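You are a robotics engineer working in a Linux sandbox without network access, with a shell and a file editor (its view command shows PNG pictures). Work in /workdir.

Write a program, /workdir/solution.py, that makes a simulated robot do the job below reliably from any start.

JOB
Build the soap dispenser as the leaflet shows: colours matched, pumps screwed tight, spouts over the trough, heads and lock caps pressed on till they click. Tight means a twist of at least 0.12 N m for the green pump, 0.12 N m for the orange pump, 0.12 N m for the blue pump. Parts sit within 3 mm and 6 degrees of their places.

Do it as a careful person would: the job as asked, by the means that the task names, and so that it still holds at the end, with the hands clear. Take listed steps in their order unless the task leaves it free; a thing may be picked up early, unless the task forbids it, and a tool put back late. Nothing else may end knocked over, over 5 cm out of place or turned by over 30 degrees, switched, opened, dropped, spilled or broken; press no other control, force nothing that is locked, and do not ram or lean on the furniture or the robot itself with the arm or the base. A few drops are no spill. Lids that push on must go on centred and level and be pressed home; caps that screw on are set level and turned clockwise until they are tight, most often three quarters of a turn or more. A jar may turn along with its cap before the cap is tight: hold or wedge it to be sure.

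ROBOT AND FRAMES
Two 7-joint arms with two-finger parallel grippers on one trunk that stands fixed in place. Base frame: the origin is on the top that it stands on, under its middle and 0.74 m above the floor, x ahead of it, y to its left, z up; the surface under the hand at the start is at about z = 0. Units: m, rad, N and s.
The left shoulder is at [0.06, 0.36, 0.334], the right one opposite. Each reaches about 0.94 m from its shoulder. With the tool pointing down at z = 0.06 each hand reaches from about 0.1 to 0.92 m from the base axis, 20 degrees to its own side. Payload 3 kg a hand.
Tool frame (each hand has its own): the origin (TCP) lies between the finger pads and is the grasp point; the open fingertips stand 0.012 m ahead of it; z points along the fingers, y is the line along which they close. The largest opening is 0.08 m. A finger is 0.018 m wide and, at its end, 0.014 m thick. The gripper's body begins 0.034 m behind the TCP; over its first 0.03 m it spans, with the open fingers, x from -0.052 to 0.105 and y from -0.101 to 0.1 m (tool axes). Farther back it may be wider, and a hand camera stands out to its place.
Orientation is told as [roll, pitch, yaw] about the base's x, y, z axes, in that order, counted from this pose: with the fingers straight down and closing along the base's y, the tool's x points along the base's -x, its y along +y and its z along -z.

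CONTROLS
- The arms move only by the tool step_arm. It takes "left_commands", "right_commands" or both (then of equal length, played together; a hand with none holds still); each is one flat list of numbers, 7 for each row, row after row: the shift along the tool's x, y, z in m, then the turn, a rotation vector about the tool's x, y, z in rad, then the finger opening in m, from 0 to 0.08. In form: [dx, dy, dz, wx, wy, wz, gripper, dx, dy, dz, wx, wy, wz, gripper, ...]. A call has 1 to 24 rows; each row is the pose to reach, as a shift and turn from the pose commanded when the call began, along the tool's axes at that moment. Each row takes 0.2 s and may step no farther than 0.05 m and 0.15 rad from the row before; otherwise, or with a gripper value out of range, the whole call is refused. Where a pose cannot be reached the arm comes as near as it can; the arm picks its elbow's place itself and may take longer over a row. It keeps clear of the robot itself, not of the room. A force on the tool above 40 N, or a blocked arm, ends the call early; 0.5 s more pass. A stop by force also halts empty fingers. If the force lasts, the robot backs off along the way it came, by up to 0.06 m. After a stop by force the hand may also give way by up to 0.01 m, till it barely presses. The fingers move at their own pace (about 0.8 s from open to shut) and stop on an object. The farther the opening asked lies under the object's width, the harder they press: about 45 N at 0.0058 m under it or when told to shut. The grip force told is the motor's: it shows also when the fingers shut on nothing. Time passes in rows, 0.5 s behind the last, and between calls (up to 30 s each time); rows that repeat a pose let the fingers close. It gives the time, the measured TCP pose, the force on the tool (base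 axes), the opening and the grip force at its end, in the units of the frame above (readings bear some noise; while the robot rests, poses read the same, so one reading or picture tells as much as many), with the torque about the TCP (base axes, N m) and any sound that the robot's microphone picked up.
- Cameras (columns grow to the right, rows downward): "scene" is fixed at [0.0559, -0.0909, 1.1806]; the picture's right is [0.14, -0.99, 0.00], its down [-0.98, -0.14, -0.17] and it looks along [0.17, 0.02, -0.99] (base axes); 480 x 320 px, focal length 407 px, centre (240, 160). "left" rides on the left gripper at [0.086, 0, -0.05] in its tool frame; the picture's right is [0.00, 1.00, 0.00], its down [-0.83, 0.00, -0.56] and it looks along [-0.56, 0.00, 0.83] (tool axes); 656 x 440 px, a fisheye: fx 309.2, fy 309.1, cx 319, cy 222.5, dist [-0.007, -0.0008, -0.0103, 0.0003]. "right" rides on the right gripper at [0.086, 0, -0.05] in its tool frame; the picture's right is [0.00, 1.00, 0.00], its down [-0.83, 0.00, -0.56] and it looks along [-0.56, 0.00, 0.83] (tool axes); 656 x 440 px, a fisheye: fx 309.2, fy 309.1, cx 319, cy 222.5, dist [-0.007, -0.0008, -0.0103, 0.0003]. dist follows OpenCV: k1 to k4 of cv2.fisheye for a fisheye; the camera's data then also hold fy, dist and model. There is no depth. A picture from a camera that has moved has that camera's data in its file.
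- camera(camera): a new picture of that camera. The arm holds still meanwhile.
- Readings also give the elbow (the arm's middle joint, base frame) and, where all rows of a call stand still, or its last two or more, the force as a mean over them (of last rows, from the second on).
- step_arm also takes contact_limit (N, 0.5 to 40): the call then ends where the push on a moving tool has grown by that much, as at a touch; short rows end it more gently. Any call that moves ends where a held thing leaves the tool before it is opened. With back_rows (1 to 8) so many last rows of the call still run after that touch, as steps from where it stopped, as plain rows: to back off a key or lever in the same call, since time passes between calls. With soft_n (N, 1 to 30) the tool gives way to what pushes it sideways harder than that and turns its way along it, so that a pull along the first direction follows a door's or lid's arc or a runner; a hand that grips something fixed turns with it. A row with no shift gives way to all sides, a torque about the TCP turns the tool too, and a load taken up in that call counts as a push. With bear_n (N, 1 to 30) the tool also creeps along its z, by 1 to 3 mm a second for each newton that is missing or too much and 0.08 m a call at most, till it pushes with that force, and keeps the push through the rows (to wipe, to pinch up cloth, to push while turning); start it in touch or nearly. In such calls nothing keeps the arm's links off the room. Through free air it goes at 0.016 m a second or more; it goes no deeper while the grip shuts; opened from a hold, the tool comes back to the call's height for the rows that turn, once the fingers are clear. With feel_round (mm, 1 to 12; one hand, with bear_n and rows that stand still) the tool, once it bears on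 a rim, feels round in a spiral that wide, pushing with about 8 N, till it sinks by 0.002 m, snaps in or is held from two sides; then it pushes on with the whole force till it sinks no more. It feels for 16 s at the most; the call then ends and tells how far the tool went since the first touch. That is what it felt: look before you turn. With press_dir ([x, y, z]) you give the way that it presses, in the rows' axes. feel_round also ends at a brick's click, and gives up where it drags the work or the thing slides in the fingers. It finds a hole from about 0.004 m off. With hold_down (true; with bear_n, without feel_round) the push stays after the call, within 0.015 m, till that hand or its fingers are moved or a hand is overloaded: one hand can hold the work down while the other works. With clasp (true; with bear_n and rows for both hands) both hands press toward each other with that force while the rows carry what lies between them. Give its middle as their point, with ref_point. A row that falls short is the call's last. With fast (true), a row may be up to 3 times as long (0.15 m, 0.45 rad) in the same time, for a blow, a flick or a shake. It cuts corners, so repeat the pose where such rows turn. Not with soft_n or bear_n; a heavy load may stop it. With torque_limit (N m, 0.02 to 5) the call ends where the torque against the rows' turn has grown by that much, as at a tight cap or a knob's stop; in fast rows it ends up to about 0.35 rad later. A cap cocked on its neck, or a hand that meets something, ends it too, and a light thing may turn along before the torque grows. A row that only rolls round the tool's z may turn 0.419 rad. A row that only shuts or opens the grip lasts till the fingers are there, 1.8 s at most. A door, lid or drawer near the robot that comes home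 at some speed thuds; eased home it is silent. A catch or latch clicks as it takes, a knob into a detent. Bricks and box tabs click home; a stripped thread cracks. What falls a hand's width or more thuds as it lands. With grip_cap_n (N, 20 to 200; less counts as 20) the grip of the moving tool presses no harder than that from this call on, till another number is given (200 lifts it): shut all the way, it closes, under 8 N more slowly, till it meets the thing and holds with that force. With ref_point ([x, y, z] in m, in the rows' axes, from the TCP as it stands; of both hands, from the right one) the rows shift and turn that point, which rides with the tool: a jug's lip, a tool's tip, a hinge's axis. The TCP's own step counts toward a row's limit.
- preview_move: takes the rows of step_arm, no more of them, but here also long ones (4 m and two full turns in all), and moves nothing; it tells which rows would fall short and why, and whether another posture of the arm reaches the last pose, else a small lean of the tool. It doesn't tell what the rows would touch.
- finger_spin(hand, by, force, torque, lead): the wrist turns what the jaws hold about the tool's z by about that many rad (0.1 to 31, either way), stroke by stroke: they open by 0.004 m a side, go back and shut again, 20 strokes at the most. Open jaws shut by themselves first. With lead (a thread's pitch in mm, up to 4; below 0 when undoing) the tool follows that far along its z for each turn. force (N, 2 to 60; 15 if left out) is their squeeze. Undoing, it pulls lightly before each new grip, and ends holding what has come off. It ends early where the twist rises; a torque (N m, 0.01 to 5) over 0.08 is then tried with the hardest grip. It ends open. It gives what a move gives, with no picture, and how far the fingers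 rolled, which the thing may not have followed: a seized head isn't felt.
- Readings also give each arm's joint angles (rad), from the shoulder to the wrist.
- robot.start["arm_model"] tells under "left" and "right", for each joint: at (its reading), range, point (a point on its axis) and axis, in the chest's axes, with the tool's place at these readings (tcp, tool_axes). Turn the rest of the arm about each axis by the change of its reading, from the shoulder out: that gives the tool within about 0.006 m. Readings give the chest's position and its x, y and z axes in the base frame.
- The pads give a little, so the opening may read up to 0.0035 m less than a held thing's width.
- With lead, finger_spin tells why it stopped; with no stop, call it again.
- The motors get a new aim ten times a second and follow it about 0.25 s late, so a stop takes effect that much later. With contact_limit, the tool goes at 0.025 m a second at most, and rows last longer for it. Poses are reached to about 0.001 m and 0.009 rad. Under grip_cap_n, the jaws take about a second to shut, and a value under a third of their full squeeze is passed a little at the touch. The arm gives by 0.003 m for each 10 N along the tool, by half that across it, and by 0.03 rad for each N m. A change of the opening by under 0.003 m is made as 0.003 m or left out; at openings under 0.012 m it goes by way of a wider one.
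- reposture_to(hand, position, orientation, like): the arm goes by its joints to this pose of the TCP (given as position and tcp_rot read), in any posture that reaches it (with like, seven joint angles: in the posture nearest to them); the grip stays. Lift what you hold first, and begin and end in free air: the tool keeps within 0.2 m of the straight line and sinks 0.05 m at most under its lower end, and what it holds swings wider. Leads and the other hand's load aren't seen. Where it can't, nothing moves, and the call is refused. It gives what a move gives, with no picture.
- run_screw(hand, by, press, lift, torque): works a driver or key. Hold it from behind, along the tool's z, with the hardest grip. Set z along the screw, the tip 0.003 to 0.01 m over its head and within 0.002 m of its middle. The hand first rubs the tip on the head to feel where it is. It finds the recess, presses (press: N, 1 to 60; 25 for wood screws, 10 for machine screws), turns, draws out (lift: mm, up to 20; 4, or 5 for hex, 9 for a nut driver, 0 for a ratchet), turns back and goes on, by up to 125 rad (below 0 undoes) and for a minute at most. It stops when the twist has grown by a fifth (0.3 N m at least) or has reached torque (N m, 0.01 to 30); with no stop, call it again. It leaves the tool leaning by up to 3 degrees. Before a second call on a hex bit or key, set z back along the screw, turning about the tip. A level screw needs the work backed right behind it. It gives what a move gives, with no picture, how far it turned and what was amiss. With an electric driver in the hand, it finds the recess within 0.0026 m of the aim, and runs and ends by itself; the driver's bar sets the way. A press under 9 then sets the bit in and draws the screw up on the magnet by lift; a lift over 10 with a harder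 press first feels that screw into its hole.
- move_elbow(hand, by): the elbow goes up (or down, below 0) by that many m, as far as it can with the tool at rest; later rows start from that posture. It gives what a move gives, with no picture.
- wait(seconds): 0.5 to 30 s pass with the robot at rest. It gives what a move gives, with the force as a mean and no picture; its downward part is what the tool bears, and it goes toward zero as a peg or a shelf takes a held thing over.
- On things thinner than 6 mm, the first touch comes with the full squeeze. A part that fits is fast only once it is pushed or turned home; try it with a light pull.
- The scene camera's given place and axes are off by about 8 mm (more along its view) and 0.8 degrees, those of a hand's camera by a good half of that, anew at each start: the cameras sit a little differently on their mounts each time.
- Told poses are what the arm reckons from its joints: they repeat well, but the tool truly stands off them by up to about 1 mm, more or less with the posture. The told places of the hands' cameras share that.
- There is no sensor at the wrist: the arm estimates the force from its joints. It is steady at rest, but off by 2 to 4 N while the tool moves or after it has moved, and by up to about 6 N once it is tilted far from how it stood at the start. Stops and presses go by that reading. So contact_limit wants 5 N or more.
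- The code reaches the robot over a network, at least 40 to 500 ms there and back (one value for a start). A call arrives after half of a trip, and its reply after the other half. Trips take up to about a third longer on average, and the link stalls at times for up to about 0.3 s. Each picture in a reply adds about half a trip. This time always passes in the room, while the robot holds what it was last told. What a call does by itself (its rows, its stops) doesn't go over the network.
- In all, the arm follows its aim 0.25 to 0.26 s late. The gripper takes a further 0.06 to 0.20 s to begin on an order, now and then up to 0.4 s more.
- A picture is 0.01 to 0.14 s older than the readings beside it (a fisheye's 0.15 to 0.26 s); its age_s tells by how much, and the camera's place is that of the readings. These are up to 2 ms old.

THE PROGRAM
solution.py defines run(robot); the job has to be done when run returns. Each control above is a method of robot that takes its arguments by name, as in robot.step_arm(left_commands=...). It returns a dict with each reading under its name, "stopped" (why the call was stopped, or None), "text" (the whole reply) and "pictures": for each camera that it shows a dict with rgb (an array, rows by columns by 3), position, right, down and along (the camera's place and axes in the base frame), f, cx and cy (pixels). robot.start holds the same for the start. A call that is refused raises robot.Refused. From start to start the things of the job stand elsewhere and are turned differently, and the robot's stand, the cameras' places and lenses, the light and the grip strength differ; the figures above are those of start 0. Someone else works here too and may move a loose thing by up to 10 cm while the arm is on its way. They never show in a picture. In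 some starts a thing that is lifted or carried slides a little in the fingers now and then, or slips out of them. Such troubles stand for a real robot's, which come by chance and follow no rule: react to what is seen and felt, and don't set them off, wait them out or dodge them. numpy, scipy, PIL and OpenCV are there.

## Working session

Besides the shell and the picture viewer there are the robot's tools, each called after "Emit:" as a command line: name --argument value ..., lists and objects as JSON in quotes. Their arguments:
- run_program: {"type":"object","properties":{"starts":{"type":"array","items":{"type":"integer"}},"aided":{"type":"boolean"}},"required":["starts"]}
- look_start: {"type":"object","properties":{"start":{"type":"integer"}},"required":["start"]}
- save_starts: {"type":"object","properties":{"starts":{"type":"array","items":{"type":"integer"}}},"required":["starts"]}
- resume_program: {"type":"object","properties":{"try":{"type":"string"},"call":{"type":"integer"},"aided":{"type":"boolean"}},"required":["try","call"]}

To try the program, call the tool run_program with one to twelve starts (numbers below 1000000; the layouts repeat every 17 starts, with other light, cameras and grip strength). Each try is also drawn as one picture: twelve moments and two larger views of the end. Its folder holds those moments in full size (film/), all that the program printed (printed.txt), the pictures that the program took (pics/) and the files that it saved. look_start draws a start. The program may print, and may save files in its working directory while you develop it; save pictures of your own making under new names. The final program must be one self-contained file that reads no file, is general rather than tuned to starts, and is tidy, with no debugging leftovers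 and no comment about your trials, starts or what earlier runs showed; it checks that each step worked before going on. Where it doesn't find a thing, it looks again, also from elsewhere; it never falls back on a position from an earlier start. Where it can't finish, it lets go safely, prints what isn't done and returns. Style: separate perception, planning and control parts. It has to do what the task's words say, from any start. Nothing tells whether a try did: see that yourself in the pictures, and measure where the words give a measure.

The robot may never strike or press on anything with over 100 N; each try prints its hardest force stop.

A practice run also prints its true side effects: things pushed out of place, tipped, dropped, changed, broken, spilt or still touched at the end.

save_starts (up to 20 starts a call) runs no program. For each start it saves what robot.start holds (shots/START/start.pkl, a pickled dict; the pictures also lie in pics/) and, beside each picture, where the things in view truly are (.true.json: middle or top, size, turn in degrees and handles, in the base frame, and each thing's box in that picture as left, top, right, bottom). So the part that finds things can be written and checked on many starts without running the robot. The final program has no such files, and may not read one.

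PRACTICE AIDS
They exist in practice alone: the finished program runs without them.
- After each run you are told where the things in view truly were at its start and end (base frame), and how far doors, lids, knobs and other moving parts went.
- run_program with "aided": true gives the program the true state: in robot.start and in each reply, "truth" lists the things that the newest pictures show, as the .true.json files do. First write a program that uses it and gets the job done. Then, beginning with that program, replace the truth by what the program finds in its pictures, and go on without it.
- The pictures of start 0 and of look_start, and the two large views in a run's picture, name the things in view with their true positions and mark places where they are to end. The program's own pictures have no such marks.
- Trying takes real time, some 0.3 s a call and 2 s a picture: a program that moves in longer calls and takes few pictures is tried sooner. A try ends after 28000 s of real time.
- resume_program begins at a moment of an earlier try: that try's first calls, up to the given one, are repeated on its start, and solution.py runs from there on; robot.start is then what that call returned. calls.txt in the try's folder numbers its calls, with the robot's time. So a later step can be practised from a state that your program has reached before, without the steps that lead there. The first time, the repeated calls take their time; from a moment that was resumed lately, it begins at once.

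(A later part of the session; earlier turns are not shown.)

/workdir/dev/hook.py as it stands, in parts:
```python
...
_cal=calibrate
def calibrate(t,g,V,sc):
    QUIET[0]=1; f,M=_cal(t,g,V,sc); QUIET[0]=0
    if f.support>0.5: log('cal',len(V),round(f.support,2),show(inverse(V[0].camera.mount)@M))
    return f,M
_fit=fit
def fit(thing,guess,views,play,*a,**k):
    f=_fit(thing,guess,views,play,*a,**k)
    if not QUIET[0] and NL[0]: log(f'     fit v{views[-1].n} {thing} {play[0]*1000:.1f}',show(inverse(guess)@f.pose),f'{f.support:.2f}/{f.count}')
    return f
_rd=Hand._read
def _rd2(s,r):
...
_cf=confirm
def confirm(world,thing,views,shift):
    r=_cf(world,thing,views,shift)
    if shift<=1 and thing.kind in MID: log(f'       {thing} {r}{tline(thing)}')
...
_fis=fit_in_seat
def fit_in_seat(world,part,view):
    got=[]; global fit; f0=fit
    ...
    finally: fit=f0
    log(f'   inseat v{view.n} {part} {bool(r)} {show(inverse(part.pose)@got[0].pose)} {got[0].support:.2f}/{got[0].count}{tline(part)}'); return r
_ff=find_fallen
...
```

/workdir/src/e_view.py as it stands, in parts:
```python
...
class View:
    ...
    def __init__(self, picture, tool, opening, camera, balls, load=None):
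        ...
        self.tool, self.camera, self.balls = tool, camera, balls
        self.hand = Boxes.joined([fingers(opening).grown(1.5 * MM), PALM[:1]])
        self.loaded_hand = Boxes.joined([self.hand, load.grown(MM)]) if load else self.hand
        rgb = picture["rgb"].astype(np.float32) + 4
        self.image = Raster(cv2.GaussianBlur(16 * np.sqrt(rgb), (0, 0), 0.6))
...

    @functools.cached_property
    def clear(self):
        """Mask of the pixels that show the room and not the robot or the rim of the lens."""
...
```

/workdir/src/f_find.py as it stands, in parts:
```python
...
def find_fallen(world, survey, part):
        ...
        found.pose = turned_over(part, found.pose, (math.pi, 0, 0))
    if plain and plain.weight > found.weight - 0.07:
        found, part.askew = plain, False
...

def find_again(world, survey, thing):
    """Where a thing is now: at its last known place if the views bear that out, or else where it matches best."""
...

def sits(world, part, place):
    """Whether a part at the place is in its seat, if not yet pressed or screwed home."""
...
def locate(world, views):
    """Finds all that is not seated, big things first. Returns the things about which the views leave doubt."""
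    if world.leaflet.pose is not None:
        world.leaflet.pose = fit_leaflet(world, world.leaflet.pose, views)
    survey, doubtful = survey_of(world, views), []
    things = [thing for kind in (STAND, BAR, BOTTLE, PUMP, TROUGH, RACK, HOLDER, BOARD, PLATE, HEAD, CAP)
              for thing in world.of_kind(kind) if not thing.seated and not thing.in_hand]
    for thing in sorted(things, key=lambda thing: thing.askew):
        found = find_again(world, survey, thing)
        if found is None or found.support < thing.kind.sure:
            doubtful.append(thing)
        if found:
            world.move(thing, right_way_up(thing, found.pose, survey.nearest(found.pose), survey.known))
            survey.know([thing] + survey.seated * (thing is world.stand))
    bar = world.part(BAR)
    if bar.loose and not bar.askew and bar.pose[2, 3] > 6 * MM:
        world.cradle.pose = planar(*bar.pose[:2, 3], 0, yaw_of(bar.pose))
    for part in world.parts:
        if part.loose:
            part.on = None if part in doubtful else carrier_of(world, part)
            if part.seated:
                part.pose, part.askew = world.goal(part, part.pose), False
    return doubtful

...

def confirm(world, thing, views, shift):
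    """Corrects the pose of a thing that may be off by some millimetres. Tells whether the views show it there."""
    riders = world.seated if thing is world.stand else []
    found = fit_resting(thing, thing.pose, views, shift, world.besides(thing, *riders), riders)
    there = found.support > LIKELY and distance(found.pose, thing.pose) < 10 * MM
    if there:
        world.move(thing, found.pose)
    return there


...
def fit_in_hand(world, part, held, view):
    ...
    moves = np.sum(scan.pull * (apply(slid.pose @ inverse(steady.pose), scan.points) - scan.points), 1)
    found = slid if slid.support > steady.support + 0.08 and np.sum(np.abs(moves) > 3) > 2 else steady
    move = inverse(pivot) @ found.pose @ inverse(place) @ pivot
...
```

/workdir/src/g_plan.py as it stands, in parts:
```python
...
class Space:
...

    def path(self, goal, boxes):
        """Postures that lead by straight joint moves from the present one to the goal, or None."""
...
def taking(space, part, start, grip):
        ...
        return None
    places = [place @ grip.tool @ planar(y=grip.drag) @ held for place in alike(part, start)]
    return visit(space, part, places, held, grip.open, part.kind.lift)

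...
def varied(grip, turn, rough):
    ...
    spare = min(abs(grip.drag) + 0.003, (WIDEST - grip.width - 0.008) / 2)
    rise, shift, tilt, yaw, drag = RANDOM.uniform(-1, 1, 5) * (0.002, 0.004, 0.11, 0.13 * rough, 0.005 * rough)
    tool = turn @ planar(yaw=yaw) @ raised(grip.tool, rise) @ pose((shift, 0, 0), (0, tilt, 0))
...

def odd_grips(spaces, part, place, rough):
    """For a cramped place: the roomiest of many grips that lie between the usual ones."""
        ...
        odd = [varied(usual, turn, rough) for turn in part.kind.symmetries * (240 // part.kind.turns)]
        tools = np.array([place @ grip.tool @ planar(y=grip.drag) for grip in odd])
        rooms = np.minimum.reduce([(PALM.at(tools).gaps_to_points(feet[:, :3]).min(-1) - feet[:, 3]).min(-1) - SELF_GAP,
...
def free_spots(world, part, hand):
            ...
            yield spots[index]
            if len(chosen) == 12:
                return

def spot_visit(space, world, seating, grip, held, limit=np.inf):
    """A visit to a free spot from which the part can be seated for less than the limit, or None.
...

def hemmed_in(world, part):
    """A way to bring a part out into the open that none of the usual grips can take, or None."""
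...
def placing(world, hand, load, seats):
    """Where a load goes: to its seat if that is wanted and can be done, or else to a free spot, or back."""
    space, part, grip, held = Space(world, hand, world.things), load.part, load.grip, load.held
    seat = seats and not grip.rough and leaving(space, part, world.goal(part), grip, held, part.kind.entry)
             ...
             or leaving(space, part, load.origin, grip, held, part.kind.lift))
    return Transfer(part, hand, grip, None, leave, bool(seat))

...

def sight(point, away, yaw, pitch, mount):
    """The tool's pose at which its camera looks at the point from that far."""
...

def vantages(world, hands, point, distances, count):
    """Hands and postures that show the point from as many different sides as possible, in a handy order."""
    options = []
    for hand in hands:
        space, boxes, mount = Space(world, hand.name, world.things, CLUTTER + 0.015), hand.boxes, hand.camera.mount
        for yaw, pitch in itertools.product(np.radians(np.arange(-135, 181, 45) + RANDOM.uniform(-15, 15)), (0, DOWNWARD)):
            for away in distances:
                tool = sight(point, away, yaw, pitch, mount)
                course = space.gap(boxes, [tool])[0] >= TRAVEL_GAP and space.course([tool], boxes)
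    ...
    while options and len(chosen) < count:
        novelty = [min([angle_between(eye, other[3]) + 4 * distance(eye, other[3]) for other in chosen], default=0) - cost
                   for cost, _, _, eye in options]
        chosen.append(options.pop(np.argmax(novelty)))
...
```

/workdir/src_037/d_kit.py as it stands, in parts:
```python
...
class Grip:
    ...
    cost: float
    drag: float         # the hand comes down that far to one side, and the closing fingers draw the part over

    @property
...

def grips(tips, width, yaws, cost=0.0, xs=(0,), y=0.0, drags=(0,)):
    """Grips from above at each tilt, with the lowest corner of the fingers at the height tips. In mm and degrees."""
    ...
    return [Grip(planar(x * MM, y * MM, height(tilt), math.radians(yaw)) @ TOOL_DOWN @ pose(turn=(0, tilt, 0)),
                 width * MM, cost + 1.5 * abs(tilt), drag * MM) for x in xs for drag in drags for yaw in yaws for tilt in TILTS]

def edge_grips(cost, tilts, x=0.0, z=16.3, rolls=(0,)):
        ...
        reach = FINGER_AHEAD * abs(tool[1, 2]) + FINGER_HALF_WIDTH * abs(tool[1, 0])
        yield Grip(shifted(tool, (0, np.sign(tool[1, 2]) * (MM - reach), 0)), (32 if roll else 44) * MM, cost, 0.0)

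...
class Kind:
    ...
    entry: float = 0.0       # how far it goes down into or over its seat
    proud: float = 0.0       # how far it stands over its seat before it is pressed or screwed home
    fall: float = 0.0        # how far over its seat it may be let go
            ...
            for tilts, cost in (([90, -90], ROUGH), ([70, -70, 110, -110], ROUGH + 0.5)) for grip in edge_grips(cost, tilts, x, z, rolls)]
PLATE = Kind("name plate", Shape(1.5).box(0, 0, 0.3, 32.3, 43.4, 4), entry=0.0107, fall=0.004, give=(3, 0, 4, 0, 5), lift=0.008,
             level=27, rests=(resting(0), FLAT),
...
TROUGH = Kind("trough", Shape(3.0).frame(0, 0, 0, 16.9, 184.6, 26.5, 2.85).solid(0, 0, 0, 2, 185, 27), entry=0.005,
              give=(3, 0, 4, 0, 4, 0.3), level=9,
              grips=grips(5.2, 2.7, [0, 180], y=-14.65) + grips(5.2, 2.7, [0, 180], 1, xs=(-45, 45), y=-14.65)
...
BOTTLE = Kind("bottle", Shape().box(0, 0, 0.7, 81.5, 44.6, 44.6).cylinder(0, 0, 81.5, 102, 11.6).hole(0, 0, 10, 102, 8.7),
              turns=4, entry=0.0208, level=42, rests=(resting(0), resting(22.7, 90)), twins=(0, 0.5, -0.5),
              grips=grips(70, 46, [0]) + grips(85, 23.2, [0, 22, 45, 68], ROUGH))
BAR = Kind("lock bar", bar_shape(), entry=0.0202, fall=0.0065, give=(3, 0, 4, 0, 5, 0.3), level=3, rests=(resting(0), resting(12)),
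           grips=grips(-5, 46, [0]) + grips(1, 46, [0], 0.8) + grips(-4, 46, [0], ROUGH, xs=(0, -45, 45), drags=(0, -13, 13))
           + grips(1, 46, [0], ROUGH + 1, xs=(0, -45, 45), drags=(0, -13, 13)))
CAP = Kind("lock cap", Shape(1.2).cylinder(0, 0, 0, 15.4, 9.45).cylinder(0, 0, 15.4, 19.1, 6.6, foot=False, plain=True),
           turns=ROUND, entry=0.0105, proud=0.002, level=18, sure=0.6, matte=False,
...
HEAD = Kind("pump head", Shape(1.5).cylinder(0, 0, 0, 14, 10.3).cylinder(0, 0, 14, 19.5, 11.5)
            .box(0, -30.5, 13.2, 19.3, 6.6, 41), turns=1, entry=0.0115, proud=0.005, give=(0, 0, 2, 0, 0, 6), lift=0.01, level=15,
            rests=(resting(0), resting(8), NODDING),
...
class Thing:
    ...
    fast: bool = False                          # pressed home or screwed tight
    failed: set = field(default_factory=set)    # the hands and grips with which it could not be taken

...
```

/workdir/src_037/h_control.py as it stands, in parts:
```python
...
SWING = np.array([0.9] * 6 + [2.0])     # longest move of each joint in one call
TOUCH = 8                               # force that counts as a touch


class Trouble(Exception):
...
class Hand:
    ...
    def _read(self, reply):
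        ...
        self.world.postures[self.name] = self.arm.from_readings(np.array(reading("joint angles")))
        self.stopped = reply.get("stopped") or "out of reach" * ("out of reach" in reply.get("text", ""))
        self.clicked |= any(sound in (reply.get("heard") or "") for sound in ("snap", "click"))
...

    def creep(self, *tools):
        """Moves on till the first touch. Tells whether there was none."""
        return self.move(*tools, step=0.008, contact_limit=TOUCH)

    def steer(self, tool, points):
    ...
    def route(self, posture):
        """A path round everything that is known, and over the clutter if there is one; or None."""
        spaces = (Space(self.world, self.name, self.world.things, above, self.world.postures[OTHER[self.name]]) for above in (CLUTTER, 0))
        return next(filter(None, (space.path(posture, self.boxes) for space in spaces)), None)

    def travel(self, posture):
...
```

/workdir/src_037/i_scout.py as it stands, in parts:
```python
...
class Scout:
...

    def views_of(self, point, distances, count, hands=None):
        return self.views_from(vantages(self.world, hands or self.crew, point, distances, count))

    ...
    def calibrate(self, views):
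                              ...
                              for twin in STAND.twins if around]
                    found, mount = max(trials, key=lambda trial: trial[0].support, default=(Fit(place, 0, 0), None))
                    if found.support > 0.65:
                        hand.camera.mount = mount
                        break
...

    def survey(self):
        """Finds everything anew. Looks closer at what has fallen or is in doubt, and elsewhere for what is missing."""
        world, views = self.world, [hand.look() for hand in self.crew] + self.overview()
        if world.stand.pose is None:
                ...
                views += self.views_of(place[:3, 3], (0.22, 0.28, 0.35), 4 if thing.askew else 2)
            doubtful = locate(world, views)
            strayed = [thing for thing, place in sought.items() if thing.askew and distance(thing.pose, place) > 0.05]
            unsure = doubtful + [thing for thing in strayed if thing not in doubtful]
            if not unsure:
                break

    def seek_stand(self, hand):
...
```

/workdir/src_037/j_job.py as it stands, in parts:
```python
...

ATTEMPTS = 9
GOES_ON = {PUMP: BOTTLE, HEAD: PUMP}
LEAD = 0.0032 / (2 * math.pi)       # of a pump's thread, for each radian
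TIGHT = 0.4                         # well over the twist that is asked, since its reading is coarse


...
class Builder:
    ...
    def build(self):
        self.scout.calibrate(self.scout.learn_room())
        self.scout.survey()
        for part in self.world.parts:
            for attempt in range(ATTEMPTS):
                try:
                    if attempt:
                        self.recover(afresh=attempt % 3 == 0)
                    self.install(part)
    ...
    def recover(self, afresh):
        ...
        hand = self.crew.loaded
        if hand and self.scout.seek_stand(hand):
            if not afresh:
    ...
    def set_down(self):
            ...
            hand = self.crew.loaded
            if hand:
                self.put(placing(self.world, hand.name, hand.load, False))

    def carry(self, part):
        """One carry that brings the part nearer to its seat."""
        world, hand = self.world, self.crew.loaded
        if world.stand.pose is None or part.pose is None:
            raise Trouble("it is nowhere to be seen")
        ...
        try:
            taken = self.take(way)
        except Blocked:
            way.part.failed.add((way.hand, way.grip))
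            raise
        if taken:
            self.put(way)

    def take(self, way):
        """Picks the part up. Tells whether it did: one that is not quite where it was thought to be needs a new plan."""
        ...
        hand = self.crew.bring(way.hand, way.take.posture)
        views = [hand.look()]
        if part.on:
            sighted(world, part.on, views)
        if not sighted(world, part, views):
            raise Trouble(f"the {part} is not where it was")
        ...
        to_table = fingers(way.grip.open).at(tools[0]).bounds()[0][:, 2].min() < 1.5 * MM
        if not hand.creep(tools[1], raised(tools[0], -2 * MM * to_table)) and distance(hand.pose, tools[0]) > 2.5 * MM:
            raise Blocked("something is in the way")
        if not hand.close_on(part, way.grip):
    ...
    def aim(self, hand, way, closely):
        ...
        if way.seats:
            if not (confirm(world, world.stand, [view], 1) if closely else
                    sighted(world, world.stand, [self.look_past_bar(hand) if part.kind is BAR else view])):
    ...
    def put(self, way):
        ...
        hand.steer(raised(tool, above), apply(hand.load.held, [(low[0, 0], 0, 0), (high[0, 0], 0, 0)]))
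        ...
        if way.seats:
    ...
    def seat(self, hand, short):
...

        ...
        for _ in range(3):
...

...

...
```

```bash
cd /workdir && W=170 ./lg.sh 037_start53 'trough did not stay' 14 8 1 | grep -v REFUSED; W=170 ./lg.sh 037_start58 'binds' 22 14 1 | grep -v REFUSED
```

```text
   inseat v55 blue name plate True [-0.1 -0.3 2.4|3.8 0.3 -0.1] 0.96/102 T[0.0, 0.3, -0.2] yaw-0.1 tilt0/0
== t=428.5 cpu=95 take trough right grip#10 0.3+0.1+0.3 
       trough True T[0.4, -0.2, 0.5] yaw0.5 tilt0/0
       trough True T[0.3, 0.0, 0.5] yaw0.5 tilt0/0
   took True w=0.0021
   hand v58 before T[-0.3, 0.0, -0.1] yaw-0.3 tilt0/0 after T[-0.4, 0.0, -0.3] yaw-0.2 tilt0/0 d=[0.0 0.0 0.3|0.0 0.1 -0.1]
       stand True T[0.4, -0.3, 0.5] yaw-0.2 tilt0/0
   hand v59 before T[-0.1, -0.1, -0.5] yaw-0.2 tilt0/0 after T[-0.1, -0.1, -0.6] yaw-0.3 tilt0/0 d=[0.0 0.0 0.1|-0.0 0.1 0.0]
       stand True T[0.6, -0.0, 0.5] yaw0.3 tilt0/0
     t=489.2 z=31.5 F=[ 0.1 -1.5 -1.9] Tz=0.00 w=0.0021  TOUCH
   touch [0.0 0.7 3.1|0.0 0.1 -0.0] short=0
     t=494.7 z=28.5 F=[ 1.1 -0.4 -0.5] Tz=0.18 w=0.0021  stopped in row 5 (right hand): it sank and bears again, or is held from two sides
   seated [1.3 0.5 0.1|0.1 0.3 0.3] fast=False
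   inseat v60 trough False [0.8 -1.0 2.7|-3.9 0.5 0.4] 0.83/232 T[1.6, 0.4, 0.3] yaw0.3 tilt0/0
!! trough: the trough did not stay as it was put
== t=505.1 recover False
   fallen trough [282.4 -73.7 10.7|1.2 -1.4 -95.9] 0.85/1160 askew=True T[0.4, -0.1, -0.2] yaw-0.1 tilt0/2
locate 2 18 doubt [] moved ['orange bottle[383.3 298.1 0.0|0.0 0.0 0.2]']
   recovered t=620.7 cpu=113
== t=620.7 cpu=116 take green bottle right grip#4 0.6+0.6+0.3 
       green bottle True T[0.2, 0.8, 0.0] yaw-0.2 tilt0/0
       green bottle True T[0.3, 0.7, 0.0] yaw0.0 tilt0/0
   took True w=0.0453
       blue pump True T[-0.7, 0.1, 0.6] yaw0.0 tilt0/0
       blue pump True T[-0.6, 0.0, 0.6] yaw0.0 tilt0/0
   took True w=0.0302
   hand v131 before T[-0.4, 0.2, 0.2] yaw0.0 tilt0/0 after T[-0.4, 0.2, -0.4] yaw0.0 tilt0/0 d=[0.0 -0.0 0.6|-0.0 0.0 0.0]
       stand True T[0.4, -0.8, 0.5] yaw0.4 tilt0/0
   hand v132 before T[-0.8, -0.1, -0.2] yaw0.0 tilt0/0 after T[-0.8, -0.1, -0.4] yaw0.0 tilt0/0 d=[0.0 -0.0 0.2|-0.0 0.0 0.0]
       stand True T[0.1, -1.0, 0.5] yaw0.4 tilt0/0
       blue bottle True T[-0.4, -0.5, -0.2] yaw-0.0 tilt0/0
     t=1395.7 z=122.2 F=[ 0.3 -1.2  0.4] Tz=0.04 w=0.0302  TOUCH
   touch [0.0 0.3 6.5|0.0 0.2 -0.3] short=0
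   seated [0.0 0.3 6.5|0.0 0.2 -0.3] fast=False
   inseat v133 blue pump True [0.1 -0.0 5.4|0.1 -0.2 -0.0] 0.89/164 T[-0.8, 0.3, 6.3] yaw0.0 tilt0/0
== t=1402.7 screw blue pump
       stand True T[0.4, -0.1, 0.5] yaw0.4 tilt0/0
   inseat v134 blue pump True [0.2 -0.5 5.9|0.4 -0.2 0.0] 0.75/197 T[-0.6, -0.6, 6.3] yaw0.0 tilt0/0
     stroke True Tz 0.18 -> 0.01 Fz -1.9 z=119.4 w=0.0316
     t=1436.2 z=119.8 F=[-0.4  0.  -0.6] Tz=0.17 w=0.0308  stopped in row 7 (left hand): the torque grew by the amount asked
     stroke False Tz -0.07 -> 0.17 Fz -0.6 z=119.8 w=0.0308
     test Tz 0.17 -> 0.29 lag 0.004 z=119.7
     test Tz 0.29 -> 0.34 lag 0.003 z=119.7
     test Tz 0.34 -> 0.26 lag 0.006 z=119.6
   inseat v135 blue pump True [-0.0 -0.3 4.4|0.4 0.1 0.0] 0.72/193 T[0.3, -0.3, 4.3] yaw0.0 tilt0/0
!! blue pump: it binds before it is down
== t=1447.1 recover False
locate 3 14 doubt [] moved []
   recovered t=1517.8 cpu=160
== t=1517.8 screw blue pump
       stand True T[0.4, 0.0, 0.5] yaw0.3 tilt0/0
   inseat v150 blue pump True [0.1 -0.5 4.7|0.4 0.3 -0.0] 0.78/194 T[0.3, -0.3, 4.3] yaw0.0 tilt0/0
     stroke True Tz 0.18 -> -0.05 Fz -2.0 z=118.6 w=0.0308
     stroke True Tz 0.10 -> 0.02 Fz -1.7 z=119.1 w=0.0308
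     stroke True Tz 0.00 -> 0.05 Fz -0.8 z=118.4 w=0.0305
     stroke True Tz 0.04 -> 0.18 Fz -1.3 z=118.6 w=0.0305
     t=1602.6 z=119.3 F=[-0.4  0.5 -1.7] Tz=0.15 w=0.0311  stopped in row 16 (left hand): the torque grew by the amount asked
     stroke False Tz -0.03 -> 0.15 Fz -1.7 z=119.3 w=0.0311
     t=1612.7 z=119.1 F=[-1.   1.5 -2. ] Tz=0.04 w=0.0305  stopped in row 10 (left hand): the torque grew by the amount asked
     stroke False Tz 0.07 -> 0.04 Fz -2.0 z=119.1 w=0.0305
```

```bash
cd /workdir && cat t52.py; python t52.py 037 | cut -c1-220 | head -40
```

```text
import re,sys,glob
for f in sorted(glob.glob(f'runs/{sys.argv[1]}*/log.txt')):
    out=None
    for l in open(f):
        if ' screw ' in l and l.startswith('=='): out=[f.split('/')[1][4:],l.split()[3][:2]]
        m=re.match(r' +stroke (\w+) Tz (\S+) -> (\S+)',l)
        if m and out is not None: out.append(('' if m[1]=='True' else '!')+f'{float(m[3])*100:.0f}')
        m=re.match(r' +test Tz (\S+) -> (\S+) lag (\S+)',l)
        if m and out is not None: out.append(f'[{float(m[2])*100:.0f}]')
        if 'screwed' in l: print(' '.join(out)); out=None
start53 gr 21 !1 [12] [13] [4] [11] [12] [18] [4] -1 1 !5 [6] [-4] [5] [2] [-6] [-6] [-11] 5 !2 [4] [-4] [-16] [-2] [6] [11] !0 [16] [22] [71]
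start53 or 19 !11 [5] [12] [6] [16] [4] [7] [-1] !17 [13] [8] [12] [2] [3] [-2] [0] 18 -2 3 !7 [4] [-2] [-2] [11] [6] [1] [8] -7 !10 [22] [61]
start53 bl 11 15 !-7 [-15] [-18] [-16] [-2] [-7] [-1] [2] !12 [2] [-3] [2] [13] [11] [0] [-1] !7 [6] [4] [6] [1] -9 !28 [20] [7] [3] [5] [-3] [-9] [-1] !-1 [7] [8] !-14 [7] [44]
start55 gr !2 [-9] [-5] [-8] [-7] [12] [0] [15] -7 -10 -10 -11 -8 !-10 [-9] [-15] [-9] [-17] [-8] [1] [2] !-8 [36]
start55 or -8 -2 !-16 [-12] [-25] [-13] [-7] [-15] [-16] [-11] !1 [-7] [-17] [-7] [-5] [-14] [-10] [-11] !-5 [-23] [-4] [3] [-9] [-10] [1] [5] -10 -18 -4 !-21 [9] [47]
start55 bl -3 !1 [-9] [-18] [1] [-14] [-1] [6] [-4] !-16 [-15] [-6] [-11] [-2] [2] [0] [-7] -13 -12 -12 -2 !1 [-5] [-5] [11] [4] [36]
start57 gr 19 7 23 !22 [21] [22] [12] [15] [15] [15] [25] 23 !13 [17] [23] [22] [11] [10] [19] [30] 17 35 !12 [28] [41] [43] [66]
start57 or 23 6 16 24 13 28 !12 [35] !15 [64]
start57 bl 14 16 13 21 17 31 !18 [42] [28] !19 [31] [43] [48] [65]
start58 gr 7 18 !6 [-4] [17] [1] 5 13 7 !1 [32] [28] [26] !11 [27] [88]
start58 or 12 !-1 [-1] [-10] [-4] [4] [1] [-5] [-2] 3 0 4 -6 -4 !5 [19] [27] [25] [40]
start58 bl -5 2 5 18 !15 !4 [38] [58]
start61 gr !7 [11] [6] [8] [5] [3] [0] [-10] 5 -7 -16 !1 [-2] [-5] [-3] [-6] [-5] [4] [5] !5 [12] [3] [-5] [-8] [-10] [-13] [-14] 4 -5 !-4 [14] [34] [61]
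start61 or -3 -10 7 !10 [8] [11] [13] [10] 2 -4 !2 [24] [20] !-6 [75]
start61 bl -4 -7 -2 -4 !6 [10] [1] [-2] [-12] [-12] [-9] [-12] -11 -3 !-12 [6] [8] [12] [23] [34]
start62 gr 29 5 -2 6 10 13 !9 [26] [22] !5 [8] [20] [47] [80]
start62 or !22 [11] [6] [7] [20] [11] [10] [14] 7 2 6 14 12 !14 [12] [13] [11] [8] [22] [19] [22] !21 [21] [21] [25] [17] [21] [21] [16] !23 [31] [28] [56]
start62 bl -4 !2 [0] [1] [-1] [-1] [5] [-2] [-9] -9 4 !3 [3] [-2] [-8] [-5] [-6] [-16] [-15] !-1 [-5] [-3] [-3] [-1] [-4] [2] [0] 5 -2 !-6 [13] [30] [26]
```

```bash
cd /workdir && cat > ed.py <<'EOF'
def sub(f,a,b):
    f=f if '/' in f or f.endswith('.py') else [x for x in __import__('glob').glob(f'src/{f}_*.py')][0]
    s=open(f).read(); assert s.count(a)==1,(f,a,s.count(a)); open(f,'w').write(s.replace(a,b))
def cut(f,a,b,new):
    f=f if '/' in f or f.endswith('.py') else [x for x in __import__('glob').glob(f'src/{f}_*.py')][0]
    s=open(f).read(); assert s.count(a)==1,(f,a,s.count(a)); i=s.index(a); j=s.index(b,i+1) if b else len(s); open(f,'w').write(s[:i]+new+s[j:])
EOF
python - <<'EOF'
from ed import *
# kit
sub('d','''    drag: float         # the hand comes down that far to one side, and the closing fingers draw the part over
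''','''    drag: float = 0.0   # the hand comes down that far to one side, and the closing fingers draw the part over
    slew: float = 0.0   # it comes down that much askew, and they turn the part square

    @property
    def landing(self):
        """The tool's pose in the part's frame before the fingers close."""
        aside = self.tool @ planar(y=self.drag)
        return planar(*aside[:3, 3], self.slew) @ shifted(aside, -aside[:3, 3])
''')
sub('d','''def grips(tips, width, yaws, cost=0.0, xs=(0,), y=0.0, drags=(0,)):''','''def grips(tips, width, yaws, cost=0.0, xs=(0,), y=0.0, drags=(0,), tilts=TILTS):''')
sub('d','for yaw in yaws for tilt in TILTS]','for yaw in yaws for tilt in tilts]')
sub('d','(32 if roll else 44) * MM, cost, 0.0)','(32 if roll else 44) * MM, cost)')
sub('d','''    proud: float = 0.0 ''','''    snag: float = 0.012      # the least height over its seat at which it can snag
    proud: float = 0.0 ''')
sub('d','give=(3, 0, 4, 0, 5), lift=0.008,','give=(3, 0, 3), lift=0.008,')
sub('d','give=(3, 0, 4, 0, 4, 0.3), level=9','give=(3, 0, 4, 0, 1, 0.3), level=9')
sub('d','turns=4, entry=0.0208, level=42,','turns=4, entry=0.0208, give=(2, 0, 3), level=42, sure=0.36,\n             ')
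sub('d','entry=0.0202, fall=0.0065, give=(3, 0, 4, 0, 5, 0.3), level=3, rests=(resting(0), resting(12)),','entry=0.0202, snag=0.006, fall=0.0065, give=(3, 0, 4, 0, 1.5, 0.3), level=3,\n           rests=(resting(0), resting(12)),')
sub('d','''           + grips(1, 46, [0], ROUGH + 1, xs=(0, -45, 45), drags=(0, -13, 13)))''','''           + grips(1, 46, [0], ROUGH + 1, xs=(0, -45, 45), drags=(0, -13, 13))
           + grips(1, 44, [90], ROUGH + 1.5, xs=(-33, 33), tilts=TILTS[3:]))''')
sub('d','give=(0, 0, 2, 0, 0, 6)','give=(0, 0, 0, 0, 0, 6)')
sub('d','''    failed: set = field''','''    turned: float = 0.0                         # how far it has been screwed on
    failed: set = field''')
# view
sub('e','''        self.hand = Boxes.joined([fingers(opening).grown(1.5 * MM), PALM[:1]])
        self.loaded_hand = Boxes.joined([self.hand, load.grown(MM)]) if load else self.hand
''','''        self.hand = Boxes.joined([fingers(opening + 5.5 * MM * (opening < 6 * MM)).grown(1.5 * MM), PALM[:1]])
        self.loaded_hand = Boxes.joined([fingers(opening).grown(1.5 * MM), PALM[:1]] + ([load.grown(MM)] if load else []))
''')
# find
cut('f','def find_again(','def sits(','''def stays(world, survey, thing):
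    """The fit of a thing at its last known place, or for a plate in a slot of the holder; None if it has no such place."""
    if thing.kind is PLATE and world.holder.pose is not None and not thing.askew:
        slot = max((world.holder.pose @ slot for slot in HOLDER_SLOTS), key=lambda slot: survey.shows(thing, slot))
        if survey.shows(thing, slot) > 0.3:
            return Fit(slot, 1.0, 0)
    return None if thing.pose is None else survey.fit(thing, thing.pose)


def find_again(world, survey, thing):
    """Where a thing is now: at its last known place, unless the views leave doubt and another place fits much better."""
    if thing.askew:
        return find_fallen(world, survey, thing)
    if thing.kind is HOLDER and thing.pose is None:
        def plates_in(strip):
            return sum(survey.shows(plate, strip @ slot) for plate in world.of_kind(PLATE) for slot in HOLDER_SLOTS)

        strips = [place for _, place in survey.matches(thing, np.eye(4))]
        return survey.fit(thing, max(strips, key=plates_in)) if strips else None
    here = stays(world, survey, thing)
    if here and here.support > thing.kind.sure + 0.1:
        return here
    elsewhere = survey.find(thing)
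    return elsewhere if elsewhere and (not here or elsewhere.support > here.support + 0.08) else here


''')
cut('f','    survey, doubtful = survey_of(world, views), []','    bar = world.part(BAR)','''    survey, doubtful = survey_of(world, views), []

    def accept(thing, found):
        world.move(thing, right_way_up(thing, found.pose, survey.nearest(found.pose), survey.known))
        survey.know([thing] + survey.seated * (thing is world.stand))

    things = [thing for kind in (STAND, BAR, BOTTLE, PUMP, TROUGH, RACK, HOLDER, BOARD, PLATE, HEAD, CAP)
              for thing in world.of_kind(kind) if not thing.seated and not thing.in_hand]
    for thing in things:
        found = None if thing.pose is None or thing.askew else stays(world, survey, thing)
        if found and found.support > thing.kind.sure + 0.1:
            accept(thing, found)
    for thing in sorted((thing for thing in things if thing not in survey.known), key=lambda thing: thing.askew):
        found = find_again(world, survey, thing)
        if found is None or found.support < thing.kind.sure:
            doubtful.append(thing)
        if found:
            accept(thing, found)
''')
sub('f','"""Finds all that is not seated, big things first. Returns the things about which the views leave doubt."""','"""Finds all that is not seated: first what has stayed in place, then the rest, big things first.\n\n    Returns the things about which the views leave doubt.\n    """')
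sub('f','''    if plain and plain.weight > found.weight - 0.07:''','''    on_its_head = part.kind in (BOTTLE, CAP) and found.pose[2, 2] < -0.3
    if plain and plain.weight > found.weight - (0.2 if on_its_head else 0.07):''')
sub('f','''def confirm(world, thing, views, shift):
    """Corrects the pose of a thing that may be off by some millimetres. Tells whether the views show it there."""''','''def confirm(world, thing, views, shift, or_hide=False):
    """Corrects the pose of a thing that may be off by some millimetres. Tells whether the views show it there."""''')
sub('f','''        world.move(thing, found.pose)
    return there
''','''        world.move(thing, found.pose)
    return there or or_hide and found.count < 60
''')
sub('f','''    there = found.support > LIKELY and distance''','''    there = found.support > min(LIKELY, thing.kind.sure - 0.05) and distance''')
sub('f','slid.support > steady.support + 0.08','slid.support > steady.support + 0.11')
cut('f','def fit_in_seat(',None,'''def fit_in_seat(world, part, views):
    """The fit of a part that should be in its seat, or None if the views do not show it there."""
    tilts = np.degrees(1.5 * MM / levers(part))
    found = fit(part, raised(part.pose, part.kind.proud / 2), views, spread(0.7, 0.7, 2.5, *tilts[:2], 0.3), world.besides(part))
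    return found if found.support > min(LIKELY, part.kind.sure - 0.05) and sits(world, part, found.pose) else None
''')
# plan
cut('g','    def path(self, goal, boxes):','        @functools.cache\n        def linked','''    def path(self, goal, boxes, above):
        """Postures that lead by straight joint moves from the present one to the goal, or None.

        The arm keeps above the given height. Where an end lacks room or height, the way may lack as much near that end.
        """
        def rooms(frames):
            tools, balls = frames[:, -1], (ball_centres(frames)[..., 2] - BALL_RADII)[:, MOVING_BALLS]
            return (np.c_[self.gap(boxes, tools), boxes.at(tools).bounds()[0][..., 2].min(1) - above],
                    np.c_[self.arm_gap(frames, boxes), balls.min(1) - LINK_GAP - above])

        ends = self.arm.frames(np.array([self.posture, goal]))
        hand_ends, link_ends = rooms(ends)
        hand_ends -= 0.3 * np.abs(hand_ends) + 0.001
        link_least = np.minimum(0, link_ends.min(0) - 0.002)
        agility = min(AGILITY, 0.7 * self.arm.agility(ends).min())

        def free(postures):
            frames = self.arm.frames(postures)
            away = np.linalg.norm(frames[:, None, -1, :3, 3] - ends[:, -1, :3, 3], axis=2)
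            hand_least = np.minimum((hand_ends + 0.1 * away[..., None]).min(1), TRAVEL_GAP - 0.001)
            hand_rooms, link_rooms = rooms(frames)
            return (hand_rooms > hand_least).all(1) & (link_rooms > link_least).all(1) & (self.arm.agility(frames) > agility)

''')
sub('g','''    places = [place @ grip.tool @ planar(y=grip.drag) @ held for place in alike(part, start)]
    return visit(space, part, places, held, grip.open, part.kind.lift)''','''    places = [place @ grip.landing @ held for place in alike(part, start)]
    return visit(space, part, places, held, grip.open, max(part.kind.lift, part.kind.entry * part.askew))''')
cut('g','    rise, shift, tilt, yaw, drag = RANDOM','def odd_grips','''    rise, shift, tilt, slew, drag = RANDOM.uniform(-1, 1, 5) * (0.002, 0.004, 0.11, 0.13 * rough, 0.005 * rough)
    tool = turn @ raised(grip.tool, rise) @ pose((shift, 0, 0), (0, tilt, 0))
    return Grip(tool, grip.width, max(grip.cost, ROUGH * rough), np.clip(grip.drag + drag, -spare, spare), slew)


''')
sub('g','place @ grip.tool @ planar(y=grip.drag) for grip in odd]','place @ grip.landing for grip in odd]')
sub('g','if len(chosen) == 12:','if len(chosen) == 20:')
cut('g','def spot_visit(','def hemmed_in(','''class Relaying:
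    """The ways to set a part down on a free spot, from which it can go on to its seat."""

    def __init__(self, world, part):
        self.world, self.part = world, part
        self.spaces = spaces_among(world, world.besides(part))
        self.seating = Seating(world, part, at_its_turn(world, part))
        self.stands_up = functools.cache(lambda hand, grip: self.upright(hand, grip, inverse(grip.tool)))

    def _visits(self, hand, grip, held, rests):
        """Visits to the free spots: the easy ones as they come, then the others."""
        hard = []
        for spot, rest in itertools.product(free_spots(self.world, self.part, hand), rests):
            leave = leaving(self.spaces[hand], self.part, spot @ rest, grip, held, 0)
            if leave and leave.cost < 2.5:
                yield leave
            elif leave:
                hard.append(leave)
        yield from sorted(hard, key=lambda leave: leave.cost)[:4]

    def upright(self, hand, grip, held, limit=np.inf):
        """A visit that leaves the part upright where it can be seated for less than the limit, or None."""
        for leave in self._visits(hand, grip, held, [np.eye(4)]):
            onward = self.seating.cheapest(leave.place)
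            if onward and onward.cost < limit:
                return leave
        return None

    def flat(self, hand, grip, held):
        """A visit that lays a plate flat where another grip can stand it up, or None."""
        for leave in self._visits(hand, grip, held, [FLAT, planar(yaw=math.pi) @ FLAT]) if self.part.kind is PLATE else ():
            ways = takes(self.spaces, self.part, leave.place, RIGHTING)
            if any(way.take.cost < 2 and self.stands_up(way.hand, way.grip) for way in ways):
                return leave
        return None


def relay(world, part, limit=np.inf, grips=None):
    """A way to bring the part out into the open, or None."""
    relaying = Relaying(world, part)
    if part.kind is PUMP or not relaying.seating.grips:
        return None
    ways = easiest_takes(world, part, world.besides(part), 12, grips)[:5]
    for leave in [functools.partial(relaying.upright, limit=limit)] + [relaying.flat] * math.isinf(limit):
        for way in ways:
            way.leave = leave(way.hand, way.grip, inverse(way.grip.tool))
            if way.leave:
                return way
    return None


''')
cut('g','    space, part, grip, held = Space(world, hand, world.things), load.part','    return Transfer(part, hand, grip, None','''    part, grip, held, relaying = load.part, load.grip, load.held, Relaying(world, load.part)
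    space = relaying.spaces[hand]
    seat = seats and not grip.rough and leaving(space, part, world.goal(part), grip, held, part.kind.entry)
    leave = (seat or part.kind is not PUMP and relaying.upright(hand, grip, held) or relaying.flat(hand, grip, held)
             or leaving(space, part, load.origin, grip, held, part.kind.lift))
''')
cut('g','def sight(','def vantages','''def sight(point, ray, yaw, pitch, mount):
    """The tool's pose at which the point lies at the end of the ray, which is told in the camera's frame."""
    tool = planar(yaw=yaw) @ pose(turn=(0, pitch, 0)) @ TOOL_DOWN
    return shifted(tool, point - apply(tool @ mount, ray))


''')
sub('g','''    """Hands and postures that show the point from as many different sides as possible, in a handy order."""
''','''    """Hands and postures that show the point from as many different sides as possible, in a handy order.

    A hand with a load looks past it.
    """
''')
sub('g','''        for yaw, pitch in itertools.product(np.radians(np.arange(-135''','''        ray = unit(np.array([0.7 if hand.load else 0, 0, 1]))
        for yaw, pitch in itertools.product(np.radians(np.arange(-135''')
sub('g','tool = sight(point, away, yaw, pitch, mount)','tool = sight(point, away * ray, yaw, pitch, mount)')
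# control
sub('h','''    def creep(self, *tools):
        """Moves on till the first touch. Tells whether there was none."""
        return self.move(*tools, step=0.008, contact_limit=TOUCH)
''','''    def creep(self, *tools, gently=False):
        """Moves on till the first touch; gently where one is expected. Tells whether there was none."""
        return self.move(*tools, step=0.0025 if gently else 0.008, contact_limit=TOUCH)
''')
sub('h','''        spaces = (Space(self.world, self.name, self.world.things, above, self.world.postures[OTHER[self.name]]) for above in (CLUTTER, 0))
        return next(filter(None, (space.path(posture, self.boxes) for space in spaces)), None)
''','''        space = Space(self.world, self.name, self.world.things, other_posture=self.world.postures[OTHER[self.name]])
        return space.path(posture, self.boxes, CLUTTER) or space.path(posture, self.boxes, 0)
''')
# scout
sub('i','''                    found, mount = max(trials, key=lambda trial: trial[0].support, default=(Fit(place, 0, 0), None))
                    if found.support > 0.65:
''','''                    support, mount = max(trials, key=lambda trial: trial[0], default=(0, None))
                    if support > 0.65:
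''')
sub('i','''    def survey(self):
        """Finds everything anew. Looks closer at what has fallen or is in doubt, and elsewhere for what is missing."""
''','''    def survey(self, recalibrate=False):
        """Finds everything anew. Looks closer at what has fallen or is in doubt, and elsewhere for what is missing."""
''')
sub('i','''            doubtful = locate(world, views)
''','''            doubtful = locate(world, views)
            if recalibrate and not tries:
                marks = [thing for thing in world.besides(*doubtful) if thing.kind not in (LEAFLET, CRADLE, PLATE, CAP)]
                Adjustment(marks, views, world.besides(*marks)).refine()
                doubtful = locate(world, views)
''')
# job
sub('j','ATTEMPTS = 9','ATTEMPTS = 12')
sub('j','''TIGHT = 0.4                         # well over the twist that is asked, since its reading is coarse
''','''THREAD = 11.0                       # a pump is not expected to be tight before it has turned that far
TIGHT = 0.4                         # well over the twist that is asked, since its reading is coarse
''')
sub('j','        self.scout.survey()\n        for part','        self.scout.survey(recalibrate=True)\n        for part')
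sub('j','afresh=attempt % 3 == 0','afresh=attempt % 2 == 0')
cut('j','        if hand and self.scout.seek_stand(hand):','        self.scout.survey()\n\n    def set_down','''        if hand:
            part, grip = hand.load.part, hand.load.grip
            if self.scout.seek_stand(hand) and not afresh:
                return
            self.set_down()
            part.failed.add((hand.name, grip))
''')
sub('j','''        try:
            taken = self.take(way)
        except Blocked:
            way.part.failed.add((way.hand, way.grip))
            raise
        if taken:
            self.put(way)
''','''        try:
            if not self.take(way):
                return
        except Blocked:
            way.part.failed.add((way.hand, way.grip))
            if self.crew.hands[way.hand].stopped != OUT_OF_REACH:
                raise
        else:
            self.put(way)
''')
sub('h','''TOUCH = 8                               # force that counts as a touch
''','''TOUCH = 8                               # force that counts as a touch
OUT_OF_REACH = "out of reach"
''')
sub('h','"out of reach" * ("out of reach" in reply.get("text", ""))','OUT_OF_REACH * (OUT_OF_REACH in reply.get("text", ""))')
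sub('j','''        if not hand.creep(tools[1], raised(tools[0], -2 * MM * to_table)) and distance(hand.pose, tools[0]) > 2.5 * MM:
''','''        free = hand.creep(tools[1]) and hand.creep(raised(tools[0], -2 * MM * to_table), gently=to_table)
        if not free and distance(hand.pose, tools[0]) > 2.5 * MM:
''')
sub('j','confirm(world, world.stand, [view], 1) if closely','confirm(world, world.stand, [view], 1, or_hide=True) if closely')
sub('j','hand.move(raised(hand.aim, (leave.short or -0.005) - above), step=0.004, contact_limit=TOUCH)','hand.creep(raised(hand.aim, (leave.short or -0.005) - above), gently=True)')
cut('j','        rim = min(part.kind.entry','    def work_on','''        rim = min(part.kind.entry - part.kind.proud - short, part.kind.snag)
        for _ in range(3):
            before = height()
            if before < min(0.003, rim / 3) or hand.clicked:
                break
            hand.bear(10, feel_round=4)
            if height() > before - 1.5 * MM:
                break
        if part.kind in (CAP, HEAD):
            for force in (15, 22, 30, 30):
                if not hand.clicked and height() < rim + 4 * MM:
                    hand.bear(force)
            part.fast = hand.clicked
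        if not part.fast and height() > 0.6 * rim:
            raise Trouble("it does not go into its seat")
        if short and height() < -MM:
            hand.move(raised(hand.aim, -height()))

    def check(self, hand, part):
        """Leaves a part that was just let go, and makes sure that it has stayed where it was put."""
        hand.move(*hand.way_out[1:3])
        views = [hand.look()]
        hand.retreat()
        if part.seated and part.kind in (PLATE, TROUGH, BAR):
            views += self.scout.views_of(part.pose[:3, 3], (0.2, 0.26, 0.33), 2, [hand], unlike=views)
        if not (part.fast or fit_in_seat(self.world, part, views) if part.seated else sighted(self.world, part, views)):
            part.on, part.askew = None, True
            raise Trouble(f"the {part} did not stay as it was put")

''')
sub('j','''        view = hand.look()
        if not sighted(world, world.stand, [view]) or far_apart(world.stand.pose, believed):
            raise Trouble("the stand is not where it was")
        found = fit_in_seat(world, part, view)''','''        views = [hand.look()]
        if not sighted(world, world.stand, views) or far_apart(world.stand.pose, believed):
            raise Trouble("the stand is not where it was")
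        found = fit_in_seat(world, part, views)''')
cut('j','        start, turned, slack, tight = screwed','    def finish','''        start, slack, tight = screwed(tool, -sweep), [], False
        hand.move(raised(start, 0.04))
        try:
            for count in range(math.ceil(THREAD / sweep) + 2):
                if not (hand.move(start) if count else hand.creep(start)):
                    raise Trouble("something is in the way")
                hand.open_to(0)
                if not hand.spans(pump.kind.grips[0].width):
                    raise Trouble("the fingers missed it")
                tight = self.stroke(hand, 2 * sweep, slack, TIGHT if pump.turned + 2 * sweep > THREAD else 2 * TIGHT)
                pump.turned += angle_between(start, hand.pose)
                hand.open_to(opening)
                if tight:
                    break
        finally:
            hand.open_to(opening)
            hand.way_out = [raised(hand.aim, 0.06)]
        hand.retreat()
        if not tight:
            raise Trouble("it turns without getting tight")
        found = pump.turned < THREAD and fit_in_seat(self.world, pump, [hand.look()])
        if found and found.pose[2, 3] > pump.seat[2, 3] + pump.kind.proud / 2:
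            raise Trouble("it binds before it is down")
        pump.fast = True

    @staticmethod
    def stroke(hand, turn, slack, limit):
        """Turns what the hand grips; where it resists, in small steps. Tells whether the twist passes the limit and stays up.

        The readings of the twist that were taken without a load are gathered in slack.
        """
        def twist_after(step):
            hand.play([screwed(hand.aim, step)] * 2)
            return hand.torque[2] - np.mean(slack)

        start, twists = hand.aim, []
        slack.append(hand.torque[2])
        if hand.move(screwed(start, turn), torque_limit=0.2):
            slack.append(hand.torque[2])
        while len(twists) < 7 and angle_between(start, hand.aim) < turn - 0.05:
            twists.append(twist_after(0.07))
            if max(sum(twists[-count:]) / math.sqrt(count) for count in (1, 2, 3)) > limit:
                if twists[-1] > 1.5 * TIGHT or twist_after(0.03) + twist_after(0.03) > 1.3 * TIGHT:
                    return True
        return False

''')
sub('i','''    def views_of(self, point, distances, count, hands=None):
        return self.views_from(vantages(self.world, hands or self.crew, point, distances, count))''','''    def views_of(self, point, distances, count, hands=None, unlike=()):
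        return self.views_from(vantages(self.world, hands or self.crew, point, distances, count, [view.pose for view in unlike]))''')
sub('g','def vantages(world, hands, point, distances, count):','def vantages(world, hands, point, distances, count, taken=()):')
sub('g','''        novelty = [min([angle_between(eye, other[3]) + 4 * distance(eye, other[3]) for other in chosen], default=0) - cost
''','''        eyes = [*taken, *(option[3] for option in chosen)]
        novelty = [min([angle_between(eye, other) + 4 * distance(eye, other) for other in eyes], default=0) - cost
''')
# hook
sub('dev/hook.py','''    QUIET[0]=1; f,M=_cal(t,g,V,sc); QUIET[0]=0
    if f.support>0.5: log('cal',len(V),round(f.support,2),show(inverse(V[0].camera.mount)@M))
    return f,M''','''    QUIET[0]=1; f,M=_cal(t,g,V,sc); QUIET[0]=0
    if f>0.5: log('cal',len(V),round(f,2),show(inverse(V[0].camera.mount)@M))
    return f,M
_ar=Adjustment.refine
def _ar2(s):
    r=_ar(s)
    if len(s.things)>1: log('adjust',round(r,2),*[show(inverse(M)@c.mount) for M,c in zip(s.mounts,s.cameras)])
    return r
Adjustment.refine=_ar2''')
sub('dev/hook.py','''def confirm(world,thing,views,shift):
    r=_cf(world,thing,views,shift)''','''def confirm(world,thing,views,shift,**k):
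    r=_cf(world,thing,views,shift,**k)''')
sub('dev/hook.py',"log(f'   inseat v{view.n}","log(f'   inseat v{view[-1].n}")
EOF
cat t71.py t21.py
```

```text
# supports of all things in the first survey of some tries
from lib import *
import lib
for run in sys.argv[1:]:
    run,_,n=run.partition(':')
    d=pickle.load(open(f'runs/{run}/locate{n or 1}.pkl','rb')); w=set_world(World(),d['before']); V=mkviews(d['views'])
    got={}; fa=lib.find_again
    def spy(world,survey,thing):
        f=fa(world,survey,thing); got[thing]=f; return f
    lib.find_again=spy; t0=time.time(); doubt=locate(w,V); lib.find_again=fa
    i=int(run.split('start')[1])
    print(run,len(V),f'{time.time()-t0:.0f}s',' '.join(f"{t.kind.name.split()[-1][:4]}{'?'*(t in doubt)}{f.support if f else -1:.2f}" for t,f in got.items()),'|',errs(i,w),flush=True)
from lib import *
for i in map(int,sys.argv[1:]):
    w=found(i); out=[]; t=time.time()
    if i in (6,13):
        for c,P in zip(w.of_kind(CAP),[P for k,c,P in Ls[i] if k=='lock cap']): c.pose=P
    for p in w.parts:
        for k in range(4):
            T=next_transfer(w,p)
            nm=lambda p:p.kind.name.split()[-1][:4]
            if not T: out.append(nm(p)+':NONE'); break
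            out.append((nm(p) if T.seats else 'RELAY-'+nm(T.part))+f":{T.hand[0]}{T.grip.cost:.1f}+{T.take.cost:.1f}+{T.leave.cost:.1f}"*bool(T.cost>2.5 or not T.seats))
            T.part.pose=T.leave.place; T.part.on=None
            if T.seats: break
        p.pose=w.goal(p); p.on=w.stand
    print(i,' '.join(out),round(time.time()-t),flush=True)
```

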